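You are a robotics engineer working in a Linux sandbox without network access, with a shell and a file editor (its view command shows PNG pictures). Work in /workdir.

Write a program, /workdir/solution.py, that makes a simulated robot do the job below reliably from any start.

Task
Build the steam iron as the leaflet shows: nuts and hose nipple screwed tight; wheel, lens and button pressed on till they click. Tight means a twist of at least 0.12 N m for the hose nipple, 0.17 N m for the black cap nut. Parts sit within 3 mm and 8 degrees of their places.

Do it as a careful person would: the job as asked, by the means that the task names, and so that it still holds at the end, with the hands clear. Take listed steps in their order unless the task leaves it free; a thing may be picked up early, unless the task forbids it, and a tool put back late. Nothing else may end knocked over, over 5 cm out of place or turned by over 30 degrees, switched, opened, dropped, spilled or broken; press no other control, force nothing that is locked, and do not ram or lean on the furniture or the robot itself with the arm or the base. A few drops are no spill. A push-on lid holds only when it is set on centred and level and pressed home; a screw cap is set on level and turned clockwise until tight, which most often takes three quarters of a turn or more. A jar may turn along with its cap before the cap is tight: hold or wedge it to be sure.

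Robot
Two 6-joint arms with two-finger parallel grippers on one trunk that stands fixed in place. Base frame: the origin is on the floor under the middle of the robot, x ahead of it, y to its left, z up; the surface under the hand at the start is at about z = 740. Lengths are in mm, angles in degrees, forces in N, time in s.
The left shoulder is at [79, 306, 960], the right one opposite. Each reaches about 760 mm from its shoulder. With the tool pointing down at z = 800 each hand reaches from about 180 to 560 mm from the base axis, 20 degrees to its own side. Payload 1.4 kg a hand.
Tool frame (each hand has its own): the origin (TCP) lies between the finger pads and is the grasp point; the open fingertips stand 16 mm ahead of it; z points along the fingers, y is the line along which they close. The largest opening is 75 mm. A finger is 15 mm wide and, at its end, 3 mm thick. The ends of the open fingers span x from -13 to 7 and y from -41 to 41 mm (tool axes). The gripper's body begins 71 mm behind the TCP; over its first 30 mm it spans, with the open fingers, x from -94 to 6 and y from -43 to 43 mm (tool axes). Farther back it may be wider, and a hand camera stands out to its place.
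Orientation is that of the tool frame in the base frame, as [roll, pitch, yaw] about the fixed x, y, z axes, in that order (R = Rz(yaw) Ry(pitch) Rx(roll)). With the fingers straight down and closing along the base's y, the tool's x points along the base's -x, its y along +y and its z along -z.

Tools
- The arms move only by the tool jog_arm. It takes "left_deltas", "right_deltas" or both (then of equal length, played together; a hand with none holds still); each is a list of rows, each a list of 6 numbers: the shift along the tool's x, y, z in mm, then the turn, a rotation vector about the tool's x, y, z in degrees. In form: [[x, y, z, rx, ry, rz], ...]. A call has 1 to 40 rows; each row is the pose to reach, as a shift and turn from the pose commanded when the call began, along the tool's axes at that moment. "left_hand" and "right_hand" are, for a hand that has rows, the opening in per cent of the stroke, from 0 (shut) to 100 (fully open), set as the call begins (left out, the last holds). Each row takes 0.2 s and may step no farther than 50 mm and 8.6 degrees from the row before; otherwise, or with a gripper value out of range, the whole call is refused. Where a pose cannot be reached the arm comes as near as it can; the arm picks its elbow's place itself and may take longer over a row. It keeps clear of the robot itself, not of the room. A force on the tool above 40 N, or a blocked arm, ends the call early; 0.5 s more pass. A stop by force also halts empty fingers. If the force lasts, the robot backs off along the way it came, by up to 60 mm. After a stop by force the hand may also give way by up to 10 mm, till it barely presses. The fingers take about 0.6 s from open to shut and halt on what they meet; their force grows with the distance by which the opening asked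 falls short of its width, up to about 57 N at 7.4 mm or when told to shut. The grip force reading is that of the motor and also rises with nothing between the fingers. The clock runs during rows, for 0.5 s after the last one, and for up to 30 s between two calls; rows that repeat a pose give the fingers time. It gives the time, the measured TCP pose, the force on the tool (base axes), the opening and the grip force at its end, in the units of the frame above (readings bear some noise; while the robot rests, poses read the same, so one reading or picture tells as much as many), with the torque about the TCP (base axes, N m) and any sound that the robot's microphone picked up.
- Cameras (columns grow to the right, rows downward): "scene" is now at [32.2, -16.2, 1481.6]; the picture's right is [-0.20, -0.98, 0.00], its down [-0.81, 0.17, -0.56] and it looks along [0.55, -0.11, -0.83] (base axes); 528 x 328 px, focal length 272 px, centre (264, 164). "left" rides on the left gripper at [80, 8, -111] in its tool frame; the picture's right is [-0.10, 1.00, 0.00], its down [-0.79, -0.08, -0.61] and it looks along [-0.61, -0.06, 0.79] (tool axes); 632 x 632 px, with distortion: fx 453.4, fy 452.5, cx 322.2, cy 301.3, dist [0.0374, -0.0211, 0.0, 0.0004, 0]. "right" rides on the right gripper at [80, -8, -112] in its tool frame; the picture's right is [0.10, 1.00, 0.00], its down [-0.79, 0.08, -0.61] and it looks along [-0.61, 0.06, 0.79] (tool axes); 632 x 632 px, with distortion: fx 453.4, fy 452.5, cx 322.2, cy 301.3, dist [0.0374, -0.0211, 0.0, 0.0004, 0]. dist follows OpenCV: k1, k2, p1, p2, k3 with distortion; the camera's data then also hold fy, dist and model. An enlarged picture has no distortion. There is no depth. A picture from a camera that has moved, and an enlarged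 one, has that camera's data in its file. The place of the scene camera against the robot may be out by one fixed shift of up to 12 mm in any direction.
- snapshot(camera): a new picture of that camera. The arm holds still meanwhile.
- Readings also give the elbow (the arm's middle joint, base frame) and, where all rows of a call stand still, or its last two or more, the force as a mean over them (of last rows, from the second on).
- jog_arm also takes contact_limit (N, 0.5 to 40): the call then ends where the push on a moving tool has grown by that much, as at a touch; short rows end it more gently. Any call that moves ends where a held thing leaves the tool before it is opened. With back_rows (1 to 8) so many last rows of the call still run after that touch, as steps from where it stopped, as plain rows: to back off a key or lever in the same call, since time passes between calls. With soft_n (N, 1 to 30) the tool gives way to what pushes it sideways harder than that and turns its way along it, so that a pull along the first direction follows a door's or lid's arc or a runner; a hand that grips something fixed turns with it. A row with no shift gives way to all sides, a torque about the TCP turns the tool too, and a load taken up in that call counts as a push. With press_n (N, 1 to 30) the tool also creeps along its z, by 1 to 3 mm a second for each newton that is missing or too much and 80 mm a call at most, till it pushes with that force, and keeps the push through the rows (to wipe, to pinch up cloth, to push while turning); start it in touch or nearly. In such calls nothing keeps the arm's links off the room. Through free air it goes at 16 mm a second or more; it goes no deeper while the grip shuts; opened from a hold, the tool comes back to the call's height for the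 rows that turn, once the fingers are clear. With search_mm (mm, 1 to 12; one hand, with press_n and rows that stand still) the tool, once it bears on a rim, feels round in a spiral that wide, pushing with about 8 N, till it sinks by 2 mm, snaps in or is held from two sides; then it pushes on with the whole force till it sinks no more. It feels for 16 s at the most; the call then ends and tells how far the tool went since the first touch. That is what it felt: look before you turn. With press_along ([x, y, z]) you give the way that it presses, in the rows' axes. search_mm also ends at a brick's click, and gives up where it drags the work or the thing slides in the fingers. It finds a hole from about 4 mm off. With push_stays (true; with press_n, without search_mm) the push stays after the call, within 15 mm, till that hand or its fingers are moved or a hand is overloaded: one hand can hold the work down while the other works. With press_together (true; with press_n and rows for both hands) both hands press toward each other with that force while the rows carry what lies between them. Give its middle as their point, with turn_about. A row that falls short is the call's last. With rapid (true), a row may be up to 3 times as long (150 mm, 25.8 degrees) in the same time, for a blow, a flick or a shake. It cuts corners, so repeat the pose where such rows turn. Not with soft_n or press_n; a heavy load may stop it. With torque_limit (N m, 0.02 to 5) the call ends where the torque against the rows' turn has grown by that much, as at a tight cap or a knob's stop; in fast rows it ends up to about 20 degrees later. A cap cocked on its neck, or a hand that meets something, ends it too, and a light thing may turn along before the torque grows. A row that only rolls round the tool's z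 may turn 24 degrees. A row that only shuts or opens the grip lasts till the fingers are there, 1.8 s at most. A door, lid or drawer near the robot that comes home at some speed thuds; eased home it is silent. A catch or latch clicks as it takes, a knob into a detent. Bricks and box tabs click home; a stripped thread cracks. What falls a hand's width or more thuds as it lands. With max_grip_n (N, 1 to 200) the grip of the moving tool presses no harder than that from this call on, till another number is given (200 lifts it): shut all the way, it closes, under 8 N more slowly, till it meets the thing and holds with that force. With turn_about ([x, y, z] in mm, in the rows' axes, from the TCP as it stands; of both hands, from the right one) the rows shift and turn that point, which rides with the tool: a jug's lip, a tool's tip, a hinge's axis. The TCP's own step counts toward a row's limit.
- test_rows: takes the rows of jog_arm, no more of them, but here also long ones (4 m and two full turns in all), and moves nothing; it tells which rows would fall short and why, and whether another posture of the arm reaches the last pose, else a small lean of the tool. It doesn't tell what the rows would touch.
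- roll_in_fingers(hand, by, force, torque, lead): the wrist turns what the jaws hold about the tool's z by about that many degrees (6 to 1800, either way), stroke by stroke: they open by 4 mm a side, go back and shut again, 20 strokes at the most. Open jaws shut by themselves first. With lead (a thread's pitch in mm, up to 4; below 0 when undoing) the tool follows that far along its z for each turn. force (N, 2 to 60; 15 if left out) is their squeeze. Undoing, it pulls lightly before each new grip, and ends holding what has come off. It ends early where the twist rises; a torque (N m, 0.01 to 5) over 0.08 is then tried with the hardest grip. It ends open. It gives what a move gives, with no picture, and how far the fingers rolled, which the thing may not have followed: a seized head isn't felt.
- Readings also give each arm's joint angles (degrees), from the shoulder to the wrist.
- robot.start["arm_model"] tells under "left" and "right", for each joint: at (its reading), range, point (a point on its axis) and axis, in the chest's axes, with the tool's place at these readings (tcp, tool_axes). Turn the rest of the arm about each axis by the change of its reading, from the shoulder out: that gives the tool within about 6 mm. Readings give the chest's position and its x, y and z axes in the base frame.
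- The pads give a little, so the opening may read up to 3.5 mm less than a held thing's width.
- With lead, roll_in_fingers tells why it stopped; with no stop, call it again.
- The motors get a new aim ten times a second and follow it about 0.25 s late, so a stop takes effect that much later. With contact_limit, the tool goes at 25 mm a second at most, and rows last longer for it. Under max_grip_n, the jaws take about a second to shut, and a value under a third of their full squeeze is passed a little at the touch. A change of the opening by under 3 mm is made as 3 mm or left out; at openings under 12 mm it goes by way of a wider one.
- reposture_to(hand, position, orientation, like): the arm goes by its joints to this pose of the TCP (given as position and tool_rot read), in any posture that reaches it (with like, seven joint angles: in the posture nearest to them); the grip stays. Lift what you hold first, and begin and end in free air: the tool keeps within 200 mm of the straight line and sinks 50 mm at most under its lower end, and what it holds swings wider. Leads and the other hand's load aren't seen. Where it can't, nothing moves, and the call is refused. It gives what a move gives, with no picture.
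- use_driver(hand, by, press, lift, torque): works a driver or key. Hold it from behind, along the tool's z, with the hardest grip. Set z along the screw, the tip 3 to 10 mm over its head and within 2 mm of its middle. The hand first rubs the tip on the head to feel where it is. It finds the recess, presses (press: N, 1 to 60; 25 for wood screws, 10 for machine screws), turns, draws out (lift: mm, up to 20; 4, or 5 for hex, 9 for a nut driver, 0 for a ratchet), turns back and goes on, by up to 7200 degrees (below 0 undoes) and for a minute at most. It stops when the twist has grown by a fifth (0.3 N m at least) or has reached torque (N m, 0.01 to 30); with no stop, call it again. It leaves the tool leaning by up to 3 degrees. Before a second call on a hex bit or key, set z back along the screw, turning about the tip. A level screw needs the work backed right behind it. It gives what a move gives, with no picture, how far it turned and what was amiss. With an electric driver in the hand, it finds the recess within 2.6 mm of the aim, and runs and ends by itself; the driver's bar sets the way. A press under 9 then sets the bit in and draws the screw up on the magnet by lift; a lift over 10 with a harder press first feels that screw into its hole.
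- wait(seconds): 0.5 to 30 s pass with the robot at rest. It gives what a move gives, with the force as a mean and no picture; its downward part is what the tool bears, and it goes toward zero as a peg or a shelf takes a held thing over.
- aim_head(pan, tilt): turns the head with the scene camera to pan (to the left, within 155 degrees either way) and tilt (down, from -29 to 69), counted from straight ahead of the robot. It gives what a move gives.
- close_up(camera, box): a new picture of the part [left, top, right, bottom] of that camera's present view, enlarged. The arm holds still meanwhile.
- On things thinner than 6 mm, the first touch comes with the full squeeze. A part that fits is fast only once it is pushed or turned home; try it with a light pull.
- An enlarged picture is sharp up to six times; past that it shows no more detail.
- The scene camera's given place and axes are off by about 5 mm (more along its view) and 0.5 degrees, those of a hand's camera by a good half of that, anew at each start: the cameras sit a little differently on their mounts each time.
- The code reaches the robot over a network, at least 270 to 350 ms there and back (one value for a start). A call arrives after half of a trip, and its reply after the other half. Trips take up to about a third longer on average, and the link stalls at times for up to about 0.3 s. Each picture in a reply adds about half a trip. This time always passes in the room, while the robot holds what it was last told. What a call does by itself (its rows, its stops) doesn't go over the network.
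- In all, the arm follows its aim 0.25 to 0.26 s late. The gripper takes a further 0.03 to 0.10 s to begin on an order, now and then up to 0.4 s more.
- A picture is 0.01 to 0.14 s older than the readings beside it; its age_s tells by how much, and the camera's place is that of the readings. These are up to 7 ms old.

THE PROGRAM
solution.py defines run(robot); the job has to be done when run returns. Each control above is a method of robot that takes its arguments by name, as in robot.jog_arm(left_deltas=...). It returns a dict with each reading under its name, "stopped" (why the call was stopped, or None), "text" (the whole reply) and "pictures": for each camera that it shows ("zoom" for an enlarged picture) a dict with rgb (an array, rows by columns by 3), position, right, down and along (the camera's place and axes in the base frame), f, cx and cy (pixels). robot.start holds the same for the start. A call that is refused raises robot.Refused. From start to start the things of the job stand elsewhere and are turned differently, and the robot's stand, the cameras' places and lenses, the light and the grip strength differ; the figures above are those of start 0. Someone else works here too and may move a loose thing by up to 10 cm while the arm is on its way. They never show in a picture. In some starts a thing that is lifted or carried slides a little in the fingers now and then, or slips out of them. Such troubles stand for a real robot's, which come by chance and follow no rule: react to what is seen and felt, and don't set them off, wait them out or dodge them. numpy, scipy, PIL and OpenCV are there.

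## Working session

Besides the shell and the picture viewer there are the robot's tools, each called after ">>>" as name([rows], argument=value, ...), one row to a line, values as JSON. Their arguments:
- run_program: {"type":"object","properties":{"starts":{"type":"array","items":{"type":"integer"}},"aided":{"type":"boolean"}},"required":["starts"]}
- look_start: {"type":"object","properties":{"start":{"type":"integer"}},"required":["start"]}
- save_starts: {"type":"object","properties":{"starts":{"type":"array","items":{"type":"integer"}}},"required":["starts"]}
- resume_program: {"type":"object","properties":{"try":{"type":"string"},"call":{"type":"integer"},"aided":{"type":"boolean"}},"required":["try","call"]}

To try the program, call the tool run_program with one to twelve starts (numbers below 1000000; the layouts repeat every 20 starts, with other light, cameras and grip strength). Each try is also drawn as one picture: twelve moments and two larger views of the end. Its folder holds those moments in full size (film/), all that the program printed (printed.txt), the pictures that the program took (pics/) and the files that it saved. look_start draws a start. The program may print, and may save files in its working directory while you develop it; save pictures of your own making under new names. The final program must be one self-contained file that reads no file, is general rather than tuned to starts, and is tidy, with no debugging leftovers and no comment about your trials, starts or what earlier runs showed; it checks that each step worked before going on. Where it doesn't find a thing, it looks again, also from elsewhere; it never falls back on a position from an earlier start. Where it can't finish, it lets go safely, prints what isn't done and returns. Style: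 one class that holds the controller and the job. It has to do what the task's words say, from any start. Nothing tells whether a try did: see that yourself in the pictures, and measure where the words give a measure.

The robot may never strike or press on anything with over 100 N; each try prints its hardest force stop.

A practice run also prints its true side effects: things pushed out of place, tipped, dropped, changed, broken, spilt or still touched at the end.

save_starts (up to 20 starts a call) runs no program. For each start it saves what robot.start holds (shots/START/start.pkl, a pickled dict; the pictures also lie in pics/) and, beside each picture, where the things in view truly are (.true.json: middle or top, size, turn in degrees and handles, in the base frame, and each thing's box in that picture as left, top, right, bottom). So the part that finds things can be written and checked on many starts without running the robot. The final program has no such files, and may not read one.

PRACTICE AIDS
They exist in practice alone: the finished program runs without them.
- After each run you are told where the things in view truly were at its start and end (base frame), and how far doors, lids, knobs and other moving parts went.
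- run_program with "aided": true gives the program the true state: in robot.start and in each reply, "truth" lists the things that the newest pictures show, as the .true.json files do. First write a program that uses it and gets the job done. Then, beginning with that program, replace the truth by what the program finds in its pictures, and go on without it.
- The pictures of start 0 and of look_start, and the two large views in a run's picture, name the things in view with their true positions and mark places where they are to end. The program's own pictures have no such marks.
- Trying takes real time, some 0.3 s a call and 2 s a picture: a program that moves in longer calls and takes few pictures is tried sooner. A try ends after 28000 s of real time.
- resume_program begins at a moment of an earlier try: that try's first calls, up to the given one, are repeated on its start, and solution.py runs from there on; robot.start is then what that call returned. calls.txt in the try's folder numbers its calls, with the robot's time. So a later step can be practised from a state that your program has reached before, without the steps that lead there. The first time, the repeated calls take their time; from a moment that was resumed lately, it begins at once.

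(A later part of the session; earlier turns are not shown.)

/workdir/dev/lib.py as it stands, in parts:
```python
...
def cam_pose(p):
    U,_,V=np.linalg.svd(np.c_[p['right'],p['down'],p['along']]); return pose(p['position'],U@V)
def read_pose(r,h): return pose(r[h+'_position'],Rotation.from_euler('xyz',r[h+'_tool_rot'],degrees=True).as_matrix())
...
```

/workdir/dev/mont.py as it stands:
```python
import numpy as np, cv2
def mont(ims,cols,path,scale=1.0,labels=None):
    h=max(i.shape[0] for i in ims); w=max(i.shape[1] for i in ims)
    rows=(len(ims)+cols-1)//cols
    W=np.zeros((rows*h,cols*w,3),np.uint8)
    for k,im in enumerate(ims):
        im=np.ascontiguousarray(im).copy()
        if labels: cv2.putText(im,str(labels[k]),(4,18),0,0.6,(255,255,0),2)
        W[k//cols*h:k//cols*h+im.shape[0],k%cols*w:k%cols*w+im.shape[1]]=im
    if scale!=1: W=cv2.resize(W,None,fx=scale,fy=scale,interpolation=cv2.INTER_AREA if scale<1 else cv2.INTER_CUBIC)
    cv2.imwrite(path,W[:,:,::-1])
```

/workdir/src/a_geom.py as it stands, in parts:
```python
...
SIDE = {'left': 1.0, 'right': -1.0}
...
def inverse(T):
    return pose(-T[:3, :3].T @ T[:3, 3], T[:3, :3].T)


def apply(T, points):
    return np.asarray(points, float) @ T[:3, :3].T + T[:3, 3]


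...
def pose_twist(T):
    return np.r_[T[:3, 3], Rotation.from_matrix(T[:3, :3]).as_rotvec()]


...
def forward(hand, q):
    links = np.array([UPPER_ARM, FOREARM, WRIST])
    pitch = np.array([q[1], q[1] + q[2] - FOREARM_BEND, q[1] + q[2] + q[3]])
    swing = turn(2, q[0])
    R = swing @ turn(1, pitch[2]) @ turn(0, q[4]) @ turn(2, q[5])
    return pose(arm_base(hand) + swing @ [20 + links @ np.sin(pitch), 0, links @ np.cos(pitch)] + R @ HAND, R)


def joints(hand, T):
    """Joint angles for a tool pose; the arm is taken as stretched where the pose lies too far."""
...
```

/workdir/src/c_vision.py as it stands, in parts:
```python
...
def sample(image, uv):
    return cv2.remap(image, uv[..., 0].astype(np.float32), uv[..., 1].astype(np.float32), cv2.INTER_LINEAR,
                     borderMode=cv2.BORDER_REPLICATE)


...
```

>>> run_program(starts=[0,2,4,6,8,10,11,13,15,17])

```text
start 0: the program ran to its end; ended at 83 s after 65 calls; force stops 0; side effects: none; picture: runs/007_start0/film.png
truly, at the start (base frame, mm): soleplate middle [529.0, -124.0, 811.0], turned -157.0 degrees; heating element middle [615.0, 243.0, 755.0], turned -90.0 degrees; pressure plate middle [522.0, 253.0, 748.0], turned -90.0 degrees; thermostat middle [703.0, 196.0, 763.0], turned 155.0 degrees; thermal fuse middle [535.0, 136.0, 754.0], turned -90.0 degrees; steel cover middle [596.0, -439.0, 771.0], turned -88.0 degrees; cork handle middle [486.0, -417.0, 758.0], turned -88.0 degrees; white spacer middle [454.0, 300.0, 752.0], turned -90.0 degrees; handle post middle [404.0, -364.0, 766.0], turned -88.0 degrees; white spacer middle [399.0, 300.0, 752.0], turned -90.0 degrees; handle post middle [406.0, -424.0, 766.0], turned -88.0 degrees; black cap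 nut middle [397.0, 225.0, 753.0], turned 90.0 degrees; black cap nut middle [397.0, 150.0, 753.0], turned 90.0 degrees; thermostat wheel middle [465.0, 130.0, 751.0], turned 90.0 degrees; yellow lamp lens middle [455.0, 195.0, 750.0], turned 90.0 degrees; hose nipple middle [485.0, -539.0, 758.0], turned 92.0 degrees
truly, at the end (base frame, mm): soleplate middle [529.0, -124.0, 811.0], turned -157.0 degrees; heating element middle [615.0, 243.0, 755.0], turned -90.0 degrees; pressure plate middle [522.0, 253.0, 748.0], turned -90.0 degrees; thermostat middle [703.0, 196.0, 763.0], turned 155.0 degrees; thermal fuse middle [535.0, 136.0, 754.0], turned -90.0 degrees; steel cover middle [596.0, -439.0, 771.0], turned -88.0 degrees; cork handle middle [486.0, -417.0, 758.0], turned -88.0 degrees; white spacer middle [454.0, 300.0, 752.0], turned -90.0 degrees; handle post middle [404.0, -364.0, 766.0], turned -88.0 degrees; washer middle [395.0, -490.0, 753.0], turned -88.0 degrees; white spacer middle [399.0, 300.0, 752.0], turned -90.0 degrees; handle post middle [406.0, -424.0, 766.0], turned -88.0 degrees; washer middle [397.0, -542.0, 753.0], turned -88.0 degrees; black cap nut middle [397.0, 225.0, 753.0], turned 90.0 degrees; black cap nut middle [397.0, 150.0, 753.0], turned 90.0 degrees; thermostat wheel middle [465.0, 130.0, 751.0], turned 90.0 degrees

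start 2: the program ran to its end; ended at 87 s after 62 calls; force stops 0; side effects: none; picture: runs/007_start2/film.png
truly, at the start (base frame, mm): soleplate middle [455.0, 129.0, 811.0], turned -44.0 degrees; heating element middle [566.0, 467.0, 755.0], turned -94.0 degrees; pressure plate middle [475.0, 485.0, 748.0], turned -94.0 degrees; thermostat middle [691.0, 403.0, 763.0], turned -33.0 degrees; thermal fuse middle [478.0, 367.0, 754.0], turned -94.0 degrees; steel cover middle [551.0, -170.0, 771.0], turned -92.0 degrees; cork handle middle [442.0, -141.0, 758.0], turned -92.0 degrees; white spacer middle [411.0, 538.0, 752.0], turned -94.0 degrees; handle post middle [364.0, -83.0, 766.0], turned -92.0 degrees; washer middle [347.0, -208.0, 753.0], turned -92.0 degrees; white spacer middle [356.0, 542.0, 752.0], turned -94.0 degrees; handle post middle [362.0, -143.0, 766.0], turned -92.0 degrees; washer middle [345.0, -260.0, 753.0], turned -92.0 degrees; black cap nut middle [347.0, 467.0, 753.0], turned 86.0 degrees; black cap nut middle [341.0, 393.0, 753.0], turned 86.0 degrees; thermostat wheel middle [407.0, 367.0, 751.0], turned 86.0 degrees
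truly, at the end (base frame, mm): soleplate middle [455.0, 129.0, 811.0], turned -44.0 degrees; heating element middle [566.0, 467.0, 755.0], turned -94.0 degrees; pressure plate middle [475.0, 485.0, 748.0], turned -94.0 degrees; thermostat middle [691.0, 403.0, 763.0], turned -33.0 degrees; thermal fuse middle [478.0, 367.0, 754.0], turned -94.0 degrees; steel cover middle [551.0, -170.0, 771.0], turned -92.0 degrees; cork handle middle [442.0, -141.0, 758.0], turned -92.0 degrees; white spacer middle [411.0, 538.0, 752.0], turned -94.0 degrees; handle post middle [364.0, -83.0, 766.0], turned -92.0 degrees; washer middle [347.0, -208.0, 753.0], turned -92.0 degrees; white spacer middle [356.0, 542.0, 752.0], turned -94.0 degrees; handle post middle [362.0, -143.0, 766.0], turned -92.0 degrees; washer middle [345.0, -260.0, 753.0], turned -92.0 degrees; black cap nut middle [347.0, 467.0, 753.0], turned 86.0 degrees; black cap nut middle [341.0, 393.0, 753.0], turned 86.0 degrees; thermostat wheel middle [407.0, 367.0, 751.0], turned 86.0 degrees

start 4: the program ran to its end; ended at 87 s after 62 calls; force stops 0; side effects: none; picture: runs/007_start4/film.png
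truly, at the start (base frame, mm): soleplate middle [460.0, 108.0, 811.0], turned -32.0 degrees; heating element middle [533.0, 460.0, 755.0], turned -92.0 degrees; pressure plate middle [441.0, 474.0, 748.0], turned -92.0 degrees; thermostat middle [678.0, 396.0, 763.0], turned 100.0 degrees; thermal fuse middle [450.0, 356.0, 754.0], turned -92.0 degrees; steel cover middle [480.0, -230.0, 771.0], turned 82.0 degrees; cork handle middle [396.0, -213.0, 758.0], turned -96.0 degrees; white spacer middle [374.0, 523.0, 752.0], turned -92.0 degrees; handle post middle [323.0, -150.0, 766.0], turned -96.0 degrees; washer middle [297.0, -273.0, 753.0], turned -96.0 degrees; white spacer middle [320.0, 525.0, 752.0], turned -92.0 degrees; handle post middle [316.0, -209.0, 766.0], turned -96.0 degrees; washer middle [291.0, -325.0, 753.0], turned -96.0 degrees; black cap nut middle [314.0, 450.0, 753.0], turned 88.0 degrees; black cap nut middle [312.0, 375.0, 753.0], turned 88.0 degrees; thermostat wheel middle [380.0, 353.0, 751.0], turned 88.0 degrees
truly, at the end (base frame, mm): soleplate middle [460.0, 108.0, 811.0], turned -32.0 degrees; heating element middle [533.0, 460.0, 755.0], turned -92.0 degrees; pressure plate middle [441.0, 474.0, 748.0], turned -92.0 degrees; thermostat middle [678.0, 396.0, 763.0], turned 100.0 degrees; thermal fuse middle [450.0, 356.0, 754.0], turned -92.0 degrees; steel cover middle [480.0, -230.0, 771.0], turned 82.0 degrees; cork handle middle [396.0, -213.0, 758.0], turned -96.0 degrees; white spacer middle [374.0, 523.0, 752.0], turned -92.0 degrees; handle post middle [323.0, -150.0, 766.0], turned -96.0 degrees; washer middle [297.0, -273.0, 753.0], turned -96.0 degrees; white spacer middle [320.0, 525.0, 752.0], turned -92.0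 degrees; handle post middle [316.0, -209.0, 766.0], turned -96.0 degrees; washer middle [291.0, -325.0, 753.0], turned -96.0 degrees; black cap nut middle [314.0, 450.0, 753.0], turned 88.0 degrees; black cap nut middle [312.0, 375.0, 753.0], turned 88.0 degrees; thermostat wheel middle [380.0, 353.0, 751.0], turned 88.0 degrees

start 6: the program ran to its end; ended at 84 s after 56 calls; force stops 0; side effects: none; picture: runs/007_start6/film.png
truly, at the start (base frame, mm): soleplate middle [588.0, -114.0, 811.0], turned -139.0 degrees; heating element middle [662.0, 270.0, 755.0], turned -84.0 degrees; pressure plate middle [570.0, 271.0, 748.0], turned -84.0 degrees; thermostat middle [791.0, 192.0, 763.0], turned -16.0 degrees; steel cover middle [674.0, -435.0, 771.0], turned -94.0 degrees; cork handle middle [566.0, -403.0, 758.0], turned -94.0 degrees; white spacer middle [497.0, 311.0, 752.0], turned -84.0 degrees; handle post middle [490.0, -342.0, 766.0], turned -94.0 degrees; washer middle [469.0, -466.0, 753.0], turned -94.0 degrees; white spacer middle [442.0, 306.0, 752.0], turned -84.0 degrees; handle post middle [486.0, -402.0, 766.0], turned -94.0 degrees; washer middle [466.0, -518.0, 753.0], turned -94.0 degrees; black cap nut middle [447.0, 231.0, 753.0], turned 96.0 degrees; black cap nut middle [455.0, 156.0, 753.0], turned 96.0 degrees; thermostat wheel middle [525.0, 143.0, 751.0], turned 96.0 degrees; hose nipple middle [553.0, -523.0, 758.0], turned 86.0 degrees
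truly, at the end (base frame, mm): soleplate middle [588.0, -114.0, 811.0], turned -139.0 degrees; heating element middle [662.0, 270.0, 755.0], turned -84.0 degrees; pressure plate middle [570.0, 271.0, 748.0], turned -84.0 degrees; thermostat middle [791.0, 192.0, 763.0], turned -16.0 degrees; steel cover middle [674.0, -435.0, 771.0], turned -94.0 degrees; cork handle middle [566.0, -403.0, 758.0], turned -94.0 degrees; white spacer middle [497.0, 311.0, 752.0], turned -84.0 degrees; handle post middle [490.0, -342.0, 766.0], turned -94.0 degrees; washer middle [469.0, -466.0, 753.0], turned -94.0 degrees; white spacer middle [442.0, 306.0, 752.0], turned -84.0 degrees; handle post middle [486.0, -402.0, 766.0], turned -94.0 degrees; washer middle [466.0, -518.0, 753.0], turned -94.0 degrees; black cap nut middle [447.0, 231.0, 753.0], turned 96.0 degrees; black cap nut middle [455.0, 156.0, 753.0], turned 96.0 degrees; thermostat wheel middle [525.0, 143.0, 751.0], turned 96.0 degrees; hose nipple middle [553.0, -523.0, 758.0], turned 86.0 degrees

start 8: the program ran to its end; ended at 88 s after 58 calls; force stops 0; side effects: none; picture: runs/007_start8/film.png
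truly, at the start (base frame, mm): soleplate middle [462.0, -10.0, 811.0], turned 18.0 degrees; heating element middle [521.0, 313.0, 755.0], turned -90.0 degrees; pressure plate middle [416.0, 295.0, 748.0], turned -88.0 degrees; thermostat middle [606.0, 164.0, 763.0], turned 96.0 degrees; thermal fuse middle [433.0, 178.0, 754.0], turned -87.0 degrees; steel cover middle [493.0, -335.0, 771.0], turned -90.0 degrees; cork handle middle [383.0, -310.0, 758.0], turned -90.0 degrees; handle post middle [303.0, -255.0, 766.0], turned -90.0 degrees; washer middle [291.0, -380.0, 753.0], turned -90.0 degrees; handle post middle [303.0, -315.0, 766.0], turned -90.0 degrees; black cap nut middle [291.0, 262.0, 753.0], turned 92.0 degrees; black cap nut middle [294.0, 187.0, 753.0], turned 92.0 degrees; thermostat wheel middle [363.0, 170.0, 751.0], turned 92.0 degrees; yellow lamp lens middle [350.0, 234.0, 750.0], turned 92.0 degrees; hose nipple middle [379.0, -432.0, 758.0], turned 90.0 degrees; red steam button middle [348.0, 289.0, 750.0], turned 92.0 degrees
truly, at the end (base frame, mm): soleplate middle [462.0, -10.0, 811.0], turned 18.0 degrees; heating element middle [521.0, 313.0, 755.0], turned -90.0 degrees; pressure plate middle [416.0, 295.0, 748.0], turned -88.0 degrees; thermal fuse middle [433.0, 178.0, 754.0], turned -87.0 degrees; steel cover middle [493.0, -335.0, 771.0], turned -90.0 degrees; cork handle middle [383.0, -310.0, 758.0], turned -90.0 degrees; handle post middle [303.0, -255.0, 766.0], turned -90.0 degrees; washer middle [291.0, -380.0, 753.0], turned -90.0 degrees; handle post middle [303.0, -315.0, 766.0], turned -90.0 degrees; washer middle [291.0, -432.0, 753.0], turned -90.0 degrees; black cap nut middle [291.0, 262.0, 753.0], turned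 92.0 degrees; black cap nut middle [294.0, 187.0, 753.0], turned 92.0 degrees; thermostat wheel middle [363.0, 170.0, 751.0], turned 92.0 degrees; yellow lamp lens middle [350.0, 234.0, 750.0], turned 92.0 degrees; hose nipple middle [379.0, -432.0, 758.0], turned 90.0 degrees; red steam button middle [348.0, 289.0, 750.0], turned 92.0 degrees

start 10: the program ran to its end; ended at 82 s after 62 calls; force stops 0; side effects: none; picture: runs/007_start10/film.png
truly, at the start (base frame, mm): soleplate middle [421.0, 92.0, 811.0], turned -161.0 degrees; heating element middle [556.0, 469.0, 755.0], turned -86.0 degrees; pressure plate middle [463.0, 473.0, 748.0], turned -86.0 degrees; thermostat middle [703.0, 383.0, 763.0], turned -137.0 degrees; thermal fuse middle [484.0, 357.0, 754.0], turned -86.0 degrees; steel cover middle [571.0, -157.0, 771.0], turned -90.0 degrees; cork handle middle [461.0, -131.0, 758.0], turned -90.0 degrees; white spacer middle [392.0, 515.0, 752.0], turned -86.0 degrees; handle post middle [382.0, -76.0, 766.0], turned -90.0 degrees; washer middle [368.0, -201.0, 753.0], turned -90.0 degrees; white spacer middle [337.0, 511.0, 752.0], turned -86.0 degrees; handle post middle [381.0, -136.0, 766.0], turned -90.0 degrees; washer middle [368.0, -253.0, 753.0], turned -90.0 degrees; black cap nut middle [340.0, 436.0, 753.0], turned 94.0 degrees; black cap nut middle [345.0, 362.0, 753.0], turned 94.0 degrees; thermostat wheel middle [414.0, 347.0, 751.0], turned 94.0 degrees
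truly, at the end (base frame, mm): soleplate middle [421.0, 92.0, 811.0], turned -161.0 degrees; heating element middle [556.0, 469.0, 755.0], turned -86.0 degrees; pressure plate middle [463.0, 473.0, 748.0], turned -86.0 degrees; thermostat middle [703.0, 383.0, 763.0], turned -137.0 degrees; thermal fuse middle [484.0, 357.0, 754.0], turned -86.0 degrees; steel cover middle [571.0, -157.0, 771.0], turned -90.0 degrees; cork handle middle [461.0, -131.0, 758.0], turned -90.0 degrees; white spacer middle [392.0, 515.0, 752.0], turned -86.0 degrees; handle post middle [382.0, -76.0, 766.0], turned -90.0 degrees; washer middle [368.0, -201.0, 753.0], turned -90.0 degrees; white spacer middle [337.0, 511.0, 752.0], turned -86.0 degrees; handle post middle [381.0, -136.0, 766.0], turned -90.0 degrees; washer middle [368.0, -253.0, 753.0], turned -90.0 degrees; black cap nut middle [340.0, 436.0, 753.0], turned 94.0 degrees; black cap nut middle [345.0, 362.0, 753.0], turned 94.0 degrees; thermostat wheel middle [414.0, 347.0, 751.0], turned 94.0 degrees

start 11: the program crashed; ended at 68 s after 55 calls; force stops 0; side effects: none; picture: runs/007_start11/film.png
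truly, at the start (base frame, mm): soleplate middle [498.0, 19.0, 811.0], turned 154.0 degrees; heating element middle [610.0, 309.0, 755.0], turned -88.0 degrees; pressure plate middle [518.0, 317.0, 748.0], turned -88.0 degrees; thermostat middle [808.0, 230.0, 763.0], turned 133.0 degrees; steel cover middle [582.0, -232.0, 771.0], turned 89.0 degrees; cork handle middle [500.0, -222.0, 758.0], turned -90.0 degrees; white spacer middle [449.0, 363.0, 752.0], turned -88.0 degrees; handle post middle [421.0, -166.0, 766.0], turned -90.0 degrees; washer middle [407.0, -291.0, 753.0], turned -90.0 degrees; handle post middle [420.0, -226.0, 766.0], turned -90.0 degrees; washer middle [407.0, -343.0, 753.0], turned -90.0 degrees; black cap nut middle [393.0, 286.0, 753.0], turned 92.0 degrees; black cap nut middle [395.0, 211.0, 753.0], turned 92.0 degrees; thermostat wheel middle [463.0, 193.0, 751.0], turned 92.0 degrees; yellow lamp lens middle [452.0, 258.0, 750.0], turned 92.0 degrees; hose nipple middle [495.0, -343.0, 758.0], turned 90.0 degrees
truly, at the end (base frame, mm): soleplate middle [498.0, 19.0, 811.0], turned 154.0 degrees; heating element middle [610.0, 309.0, 755.0], turned -88.0 degrees; pressure plate middle [518.0, 317.0, 748.0], turned -88.0 degrees; thermostat middle [808.0, 230.0, 763.0], turned 133.0 degrees; thermal fuse middle [533.0, 200.0, 754.0], turned -88.0 degrees; steel cover middle [582.0, -232.0, 771.0], turned 89.0 degrees; cork handle middle [500.0, -222.0, 758.0], turned -90.0 degrees; white spacer middle [449.0, 363.0, 752.0], turned -88.0 degrees; handle post middle [421.0, -166.0, 766.0], turned -90.0 degrees; washer middle [407.0, -291.0, 753.0], turned -90.0 degrees; handle post middle [420.0, -226.0, 766.0], turned -90.0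 degrees; washer middle [407.0, -343.0, 753.0], turned -90.0 degrees; black cap nut middle [393.0, 286.0, 753.0], turned 92.0 degrees; black cap nut middle [395.0, 211.0, 753.0], turned 92.0 degrees; thermostat wheel middle [463.0, 193.0, 751.0], turned 92.0 degrees; yellow lamp lens middle [452.0, 258.0, 750.0], turned 92.0 degrees
Traceback (most recent call last):
  File "solution.py", line 139, in run
    go('pre',{h:[q0[h]] for h in SIDE},2)
    ~~^^^^^^^^^^^^^^^^^^^^^^^^^^^^^^^^^^^
  File "solution.py", line 127, in go
    r=robot.jog_arm(left_deltas=rows['left'],right_deltas=rows['right'])
Refused: row 1 steps farther than a row can; nothing moved

start 13: the program ran to its end; ended at 81 s after 58 calls; force stops 0; side effects: none; picture: runs/007_start13/film.png
truly, at the start (base frame, mm): soleplate middle [487.0, 47.0, 811.0], turned 5.0 degrees; heating element middle [623.0, 361.0, 755.0], turned -90.0 degrees; pressure plate middle [531.0, 372.0, 748.0], turned -90.0 degrees; thermostat middle [763.0, 393.0, 763.0], turned 50.0 degrees; steel cover middle [590.0, -248.0, 771.0], turned -87.0 degrees; cork handle middle [479.0, -229.0, 758.0], turned -87.0 degrees; white spacer middle [464.0, 420.0, 752.0], turned -90.0 degrees; handle post middle [396.0, -177.0, 766.0], turned -87.0 degrees; washer middle [390.0, -303.0, 753.0], turned -87.0 degrees; white spacer middle [409.0, 421.0, 752.0], turned -90.0 degrees; handle post middle [399.0, -237.0, 766.0], turned -87.0 degrees; washer middle [392.0, -355.0, 753.0], turned -87.0 degrees; black cap nut middle [405.0, 346.0, 753.0], turned 90.0 degrees; black cap nut middle [405.0, 271.0, 753.0], turned 90.0 degrees; thermostat wheel middle [473.0, 250.0, 751.0], turned 90.0 degrees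; hose nipple middle [480.0, -350.0, 758.0], turned 93.0 degrees
truly, at the end (base frame, mm): soleplate middle [487.0, 47.0, 811.0], turned 5.0 degrees; heating element middle [623.0, 361.0, 755.0], turned -90.0 degrees; pressure plate middle [531.0, 372.0, 748.0], turned -90.0 degrees; thermostat middle [763.0, 393.0, 763.0], turned 50.0 degrees; thermal fuse middle [543.0, 255.0, 754.0], turned -90.0 degrees; steel cover middle [590.0, -248.0, 771.0], turned -87.0 degrees; cork handle middle [479.0, -229.0, 758.0], turned -87.0 degrees; white spacer middle [464.0, 420.0, 752.0], turned -90.0 degrees; handle post middle [396.0, -177.0, 766.0], turned -87.0 degrees; washer middle [390.0, -303.0, 753.0], turned -87.0 degrees; white spacer middle [409.0, 421.0, 752.0], turned -90.0 degrees; handle post middle [399.0, -237.0, 766.0], turned -87.0 degrees; washer middle [392.0, -355.0, 753.0], turned -87.0 degrees; black cap nut middle [405.0, 346.0, 753.0], turned 90.0 degrees; black cap nut middle [405.0, 271.0, 753.0], turned 90.0 degrees; thermostat wheel middle [473.0, 250.0, 751.0], turned 90.0 degrees

start 15: the program ran to its end; ended at 88 s after 58 calls; force stops 0; side effects: none; picture: runs/007_start15/film.png
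truly, at the start (base frame, mm): soleplate middle [363.0, -16.0, 811.0], turned -65.0 degrees; heating element middle [483.0, 408.0, 755.0], turned -86.0 degrees; pressure plate middle [371.0, 391.0, 748.0], turned -85.0 degrees; thermal fuse middle [393.0, 275.0, 754.0], turned -85.0 degrees; steel cover middle [475.0, -295.0, 771.0], turned -88.0 degrees; cork handle middle [364.0, -273.0, 758.0], turned -88.0 degrees; handle post middle [282.0, -220.0, 766.0], turned -88.0 degrees; handle post middle [284.0, -280.0, 766.0], turned -88.0 degrees; black cap nut middle [248.0, 353.0, 753.0], turned 95.0 degrees; black cap nut middle [254.0, 279.0, 753.0], turned 95.0 degrees; thermostat wheel middle [323.0, 264.0, 751.0], turned 95.0 degrees; yellow lamp lens middle [308.0, 328.0, 750.0], turned 95.0 degrees; hose nipple middle [363.0, -395.0, 758.0], turned 92.0 degrees; iron cover tray middle [390.0, -302.0, 748.0], turned -88.0 degrees; iron element tray middle [367.0, 348.0, 748.0], turned -85.0 degrees; iron leaflet middle [670.0, 0.0, 873.0], turned -90.0 degrees
truly, at the end (base frame, mm): soleplate middle [363.0, -16.0, 811.0], turned -65.0 degrees; heating element middle [483.0, 408.0, 755.0], turned -86.0 degrees; pressure plate middle [371.0, 391.0, 748.0], turned -85.0 degrees; thermal fuse middle [393.0, 275.0, 754.0], turned -85.0 degrees; steel cover middle [475.0, -295.0, 771.0], turned -88.0 degrees; cork handle middle [364.0, -273.0, 758.0], turned -88.0 degrees; handle post middle [282.0, -220.0, 766.0], turned -88.0 degrees; washer middle [273.0, -345.0, 753.0], turned -88.0 degrees; white spacer middle [245.0, 428.0, 752.0], turned -85.0 degrees; handle post middle [284.0, -280.0, 766.0], turned -88.0 degrees; washer middle [275.0, -397.0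, 753.0], turned -88.0 degrees; black cap nut middle [248.0, 353.0, 753.0], turned 95.0 degrees; black cap nut middle [254.0, 279.0, 753.0], turned 95.0 degrees; thermostat wheel middle [323.0, 264.0, 751.0], turned 95.0 degrees; yellow lamp lens middle [308.0, 328.0, 750.0], turned 95.0 degrees; hose nipple middle [363.0, -395.0, 758.0], turned 92.0 degrees

start 17: the program ran to its end; ended at 87 s after 62 calls; force stops 0; side effects: none; picture: runs/007_start17/film.png
truly, at the start (base frame, mm): soleplate middle [440.0, 59.0, 811.0], turned -71.0 degrees; heating element middle [517.0, 408.0, 755.0], turned -82.0 degrees; pressure plate middle [425.0, 406.0, 748.0], turned -82.0 degrees; thermostat middle [515.0, 259.0, 767.0], turned 16.0 degrees; thermal fuse middle [454.0, 291.0, 754.0], turned -82.0 degrees; steel cover middle [500.0, -247.0, 771.0], turned -87.0 degrees; cork handle middle [389.0, -227.0, 758.0], turned -87.0 degrees; white spacer middle [350.0, 443.0, 752.0], turned -82.0 degrees; handle post middle [306.0, -176.0, 766.0], turned -87.0 degrees; washer middle [299.0, -301.0, 753.0], turned -87.0 degrees; white spacer middle [296.0, 435.0, 752.0], turned -82.0 degrees; handle post middle [309.0, -236.0, 766.0], turned -87.0 degrees; washer middle [302.0, -353.0, 753.0], turned -87.0 degrees; black cap nut middle [304.0, 360.0, 753.0], turned 98.0 degrees; black cap nut middle [315.0, 286.0, 753.0], turned 98.0 degrees; thermostat wheel middle [385.0, 276.0, 751.0], turned 98.0 degrees
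truly, at the end (base frame, mm): soleplate middle [440.0, 59.0, 811.0], turned -71.0 degrees; heating element middle [517.0, 408.0, 755.0], turned -82.0 degrees; pressure plate middle [425.0, 406.0, 748.0], turned -82.0 degrees; thermostat middle [515.0, 259.0, 767.0], turned 16.0 degrees; thermal fuse middle [454.0, 291.0, 754.0], turned -82.0 degrees; steel cover middle [500.0, -247.0, 771.0], turned -87.0 degrees; cork handle middle [389.0, -227.0, 758.0], turned -87.0 degrees; white spacer middle [350.0, 443.0, 752.0], turned -82.0 degrees; handle post middle [306.0, -176.0, 766.0], turned -87.0 degrees; washer middle [299.0, -301.0, 753.0], turned -87.0 degrees; white spacer middle [296.0, 435.0, 752.0], turned -82.0 degrees; handle post middle [309.0, -236.0, 766.0], turned -87.0 degrees; washer middle [302.0, -353.0, 753.0], turned -87.0 degrees; black cap nut middle [304.0, 360.0, 753.0], turned 98.0 degrees; black cap nut middle [315.0, 286.0, 753.0], turned 98.0 degrees; thermostat wheel middle [385.0, 276.0, 751.0], turned 98.0 degrees
```

```bash
cd /workdir/dev && cat > /tmp/t.py <<'EOF'
import sys; sys.path.insert(0,'/workdir/dev')
from lib import *
A={};X=[];Y=[]
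for f in sorted(glob.glob('/workdir/runs/007_start*/data.pkl')):
  pics,log=pickle.load(open(f,'rb'))
  for h in SIDE:
    L={}
    for tag,Q,r in log:
        q=joints(h,read_pose(r,h)); L.setdefault(tag,[]).append(np.degrees(Q[h]-q))
        J=np.array([np.r_[(forward(h,q+1e-5*e)[:3,3]-forward(h,q)[:3,3])/1e-5/1000, forward(h,q)[:3,:3]@pose_twist(inverse(forward(h,q))@forward(h,q+1e-5*e))[3:]/1e-5] for e in np.eye(6)])
        if h+'_mean force' in r: X.append(Q[h]-q); Y.append(J@np.r_[r[h+'_mean force'],r[h+'_ft_torque']])
    up,dn=np.mean(L['s0.1'],0),np.mean(L['s-0.1'],0); mid=(up+dn)/2
    print(f[-18:-9],h[0],'band',np.abs(up-dn)/2,'mid',mid,'d1',L['dither1'][0],'d2',L['dither2'][0])
    for k in '012': A.setdefault(k,[]).append(L['dither'+k][0]-mid)
    A.setdefault('12',[]).append((L['dither1'][0]-L['dither2'][0])/2**.5)
    A.setdefault('slow',[]).append(np.std(L['s0.1'],0))
for k in A: print(k,np.mean(A[k],0),np.std(A[k],0))
X=np.array(X);Y=np.array(Y)
for j in range(6):
    c=np.polyfit(X[:,j],Y[:,j],1); print(j,c,np.std(Y[:,j]-np.polyval(c,X[:,j])).round(3))
EOF
python3 /tmp/t.py
```

```text
07_start0 l band [0.55 1.07 0.88 0.8  0.8  0.67] mid [-0.02 -0.16 -0.26  0.08 -0.01 -0.03] d1 [-0.08 -0.29 -0.46  0.3  -0.09  0.07] d2 [-0.   -0.03 -0.16  0.09  0.07  0.  ]
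07_start0 r band [0.51 1.29 0.93 0.78 0.74 0.78] mid [ 0.02 -0.19 -0.22  0.    0.07  0.06] d1 [-0.04  0.14 -0.35  0.05 -0.02 -0.08] d2 [-0.07 -0.35 -0.15 -0.07 -0.06  0.09]
7_start10 l band [0.68 1.35 1.09 0.72 0.77 0.95] mid [-0.08 -0.2  -0.26 -0.01 -0.03 -0.06] d1 [-0.07  0.2  -0.55  0.1  -0.02 -0.  ] d2 [-0.1  -0.01 -0.6   0.1  -0.03  0.09]
7_start10 r band [0.41 1.24 0.77 0.72 0.78 0.65] mid [ 0.01 -0.21 -0.2   0.05 -0.03  0.01] d1 [-0.03 -0.03 -0.32  0.07 -0.1  -0.02] d2 [ 0.06 -0.59 -0.35  0.15 -0.03  0.05]
7_start13 l band [0.4  1.12 0.85 0.73 0.67 0.69] mid [ 0.01 -0.2  -0.22  0.07 -0.05  0.  ] d1 [ 0.02 -0.34 -0.25  0.2  -0.2   0.07] d2 [ 0.03 -0.13 -0.41  0.21 -0.13 -0.06]
7_start13 r band [0.42 1.16 0.86 0.59 0.74 0.71] mid [-0.05 -0.16 -0.17 -0.05  0.01 -0.05] d1 [ 0.09 -0.19 -0.34  0.13 -0.06 -0.03] d2 [-0.05 -0.1  -0.27  0.17 -0.01 -0.01]
7_start15 l band [0.47 0.99 0.88 0.84 0.72 0.66] mid [ 0.04 -0.19 -0.16  0.05 -0.04  0.06] d1 [-0.08 -0.23 -0.05  0.08 -0.14 -0.04] d2 [-0.15 -0.34 -0.13  0.05 -0.21 -0.06]
7_start15 r band [0.55 1.12 0.75 0.75 0.94 0.78] mid [ 0.02 -0.16 -0.1  -0.19  0.    0.05] d1 [-0.   -0.15 -0.24 -0.06 -0.05 -0.03] d2 [ 0.05  0.05 -0.25 -0.1  -0.04 -0.06]
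7_start17 l band [0.5  1.05 0.78 0.62 0.91 0.75] mid [-0.04 -0.36 -0.06  0.   -0.02 -0.06] d1 [-0.02 -0.39  0.1  -0.07 -0.16 -0.11] d2 [-0.01 -0.24 -0.06  0.15 -0.11  0.1 ]
7_start17 r band [0.4  1.27 0.78 0.59 0.88 0.65] mid [ 0.06 -0.25 -0.21  0.1   0.04  0.07] d1 [ 0.02 -0.38  0.06 -0.07 -0.    0.08] d2 [ 0.01 -0.22 -0.45  0.23 -0.1   0.08]
07_start2 l band [0.52 1.19 0.71 0.99 0.65 0.74] mid [-0.01 -0.28 -0.02  0.03  0.01  0.04] d1 [-0.06 -0.59 -0.25  0.03  0.1   0.03] d2 [-0.02 -0.49  0.04 -0.06 -0.   -0.  ]
07_start2 r band [0.41 1.13 0.82 0.7  0.69 0.62] mid [-0.03 -0.29 -0.14  0.09  0.01 -0.03] d1 [ 0.02 -0.64  0.18  0.08 -0.07  0.15] d2 [ 0.12 -0.35 -0.05  0.18 -0.08  0.03]
07_start4 l band [0.35 1.09 0.67 0.76 0.77 0.59] mid [ 0.02 -0.14 -0.25  0.01 -0.04  0.07] d1 [ 0.02 -0.37 -0.22 -0.04 -0.11  0.19] d2 [ 0.05 -0.43 -0.11 -0.09 -0.02  0.07]
07_start4 r band [0.44 1.21 0.89 0.59 0.83 0.66] mid [ 0.   -0.22 -0.15  0.16  0.02 -0.  ] d1 [ 0.02 -0.27 -0.13  0.04  0.03  0.07] d2 [-0.06 -0.06 -0.01  0.05  0.11 -0.07]
07_start6 l band [0.45 1.13 0.8  0.92 0.96 0.75] mid [-0.05 -0.27  0.01 -0.18  0.04 -0.03] d1 [ 0.01 -0.06 -0.02 -0.07 -0.07 -0.03] d2 [-0.25 -0.39  0.03  0.08 -0.2  -0.09]
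07_start6 r band [0.41 1.08 0.76 0.92 0.67 0.66] mid [ 0.05 -0.06 -0.33  0.07 -0.09  0.05] d1 [-0.09 -0.19 -0.18  0.   -0.09 -0.09] d2 [ 0.05 -0.05 -0.27 -0.02 -0.07  0.04]
07_start8 l band [0.49 1.35 0.88 0.54 0.88 0.76] mid [ 0.   -0.23 -0.07 -0.09  0.05  0.05] d1 [ 0.08  0.02 -0.43  0.08 -0.12  0.04] d2 [ 0.08  0.01 -0.15  0.05 -0.11  0.02]
07_start8 r band [0.55 1.15 0.9  0.65 0.65 0.59] mid [-0.04 -0.25 -0.17 -0.01  0.07  0.02] d1 [-0.07 -0.62 -0.09  0.02  0.    0.04] d2 [ 0.02 -0.65 -0.06  0.19  0.08  0.08]
0 [-0.11  0.44 -0.14 -0.17 -0.29 -0.14] [0.18 0.34 0.23 0.21 0.31 0.25]
1 [-0.01 -0.03 -0.03  0.04 -0.06  0.01] [0.07 0.22 0.18 0.11 0.06 0.08]
2 [-0.01 -0.03 -0.02  0.07 -0.05  0.  ] [0.08 0.2  0.14 0.11 0.09 0.07]
12 [-0.   -0.   -0.   -0.02 -0.01  0.  ] [0.07 0.17 0.14 0.09 0.05 0.07]
slow [0.08 0.11 0.12 0.12 0.09 0.12] [0.02 0.03 0.04 0.04 0.02 0.03]
0 [-36.66   0.02] 0.117
1 [17.86  0.17] 0.502
2 [-124.8    -0.36] 0.811
3 [-106.47    0.  ] 0.688
4 [ 4.38 -0.01] 0.111
5 [-6.6   0.01] 0.076
```

```bash
cd /workdir/dev && cat > /tmp/t.py <<'EOF'
import sys; sys.path.insert(0,'/workdir/dev')
from lib import *
ims=[]
for s in (0,6,13,15,8,10):
    pics,log=pickle.load(open(f'/workdir/runs/007_start{s}/data.pkl','rb'))
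    X,Y=np.meshgrid(np.arange(880,150,-1.),np.arange(700,-700,-1.),indexing='ij'); P=np.dstack([X,Y,0*X+744]); M=np.zeros(X.shape+(3,),'u1')
    for k,p in pics.items():
        if k=='full': continue
        L=apply(inverse(cam_pose(p)),P); uv=L[...,:2]/L[...,2:]*p['f']+[p['cx']-.5,p['cy']-.5]; ok=(uv>=0).all(2)&(uv<=[527,327]).all(2)
        M[ok]=sample(p['rgb'],uv)[ok]
    print(len(pics),p['f']); ims.append(M)
mont(ims,2,'/tmp/a.png',0.68)
EOF
python3 /tmp/t.py
```

```text
16 1087.2
7 804.0
9 943.0
9 831.5
9 811.6
13 1022.4
```

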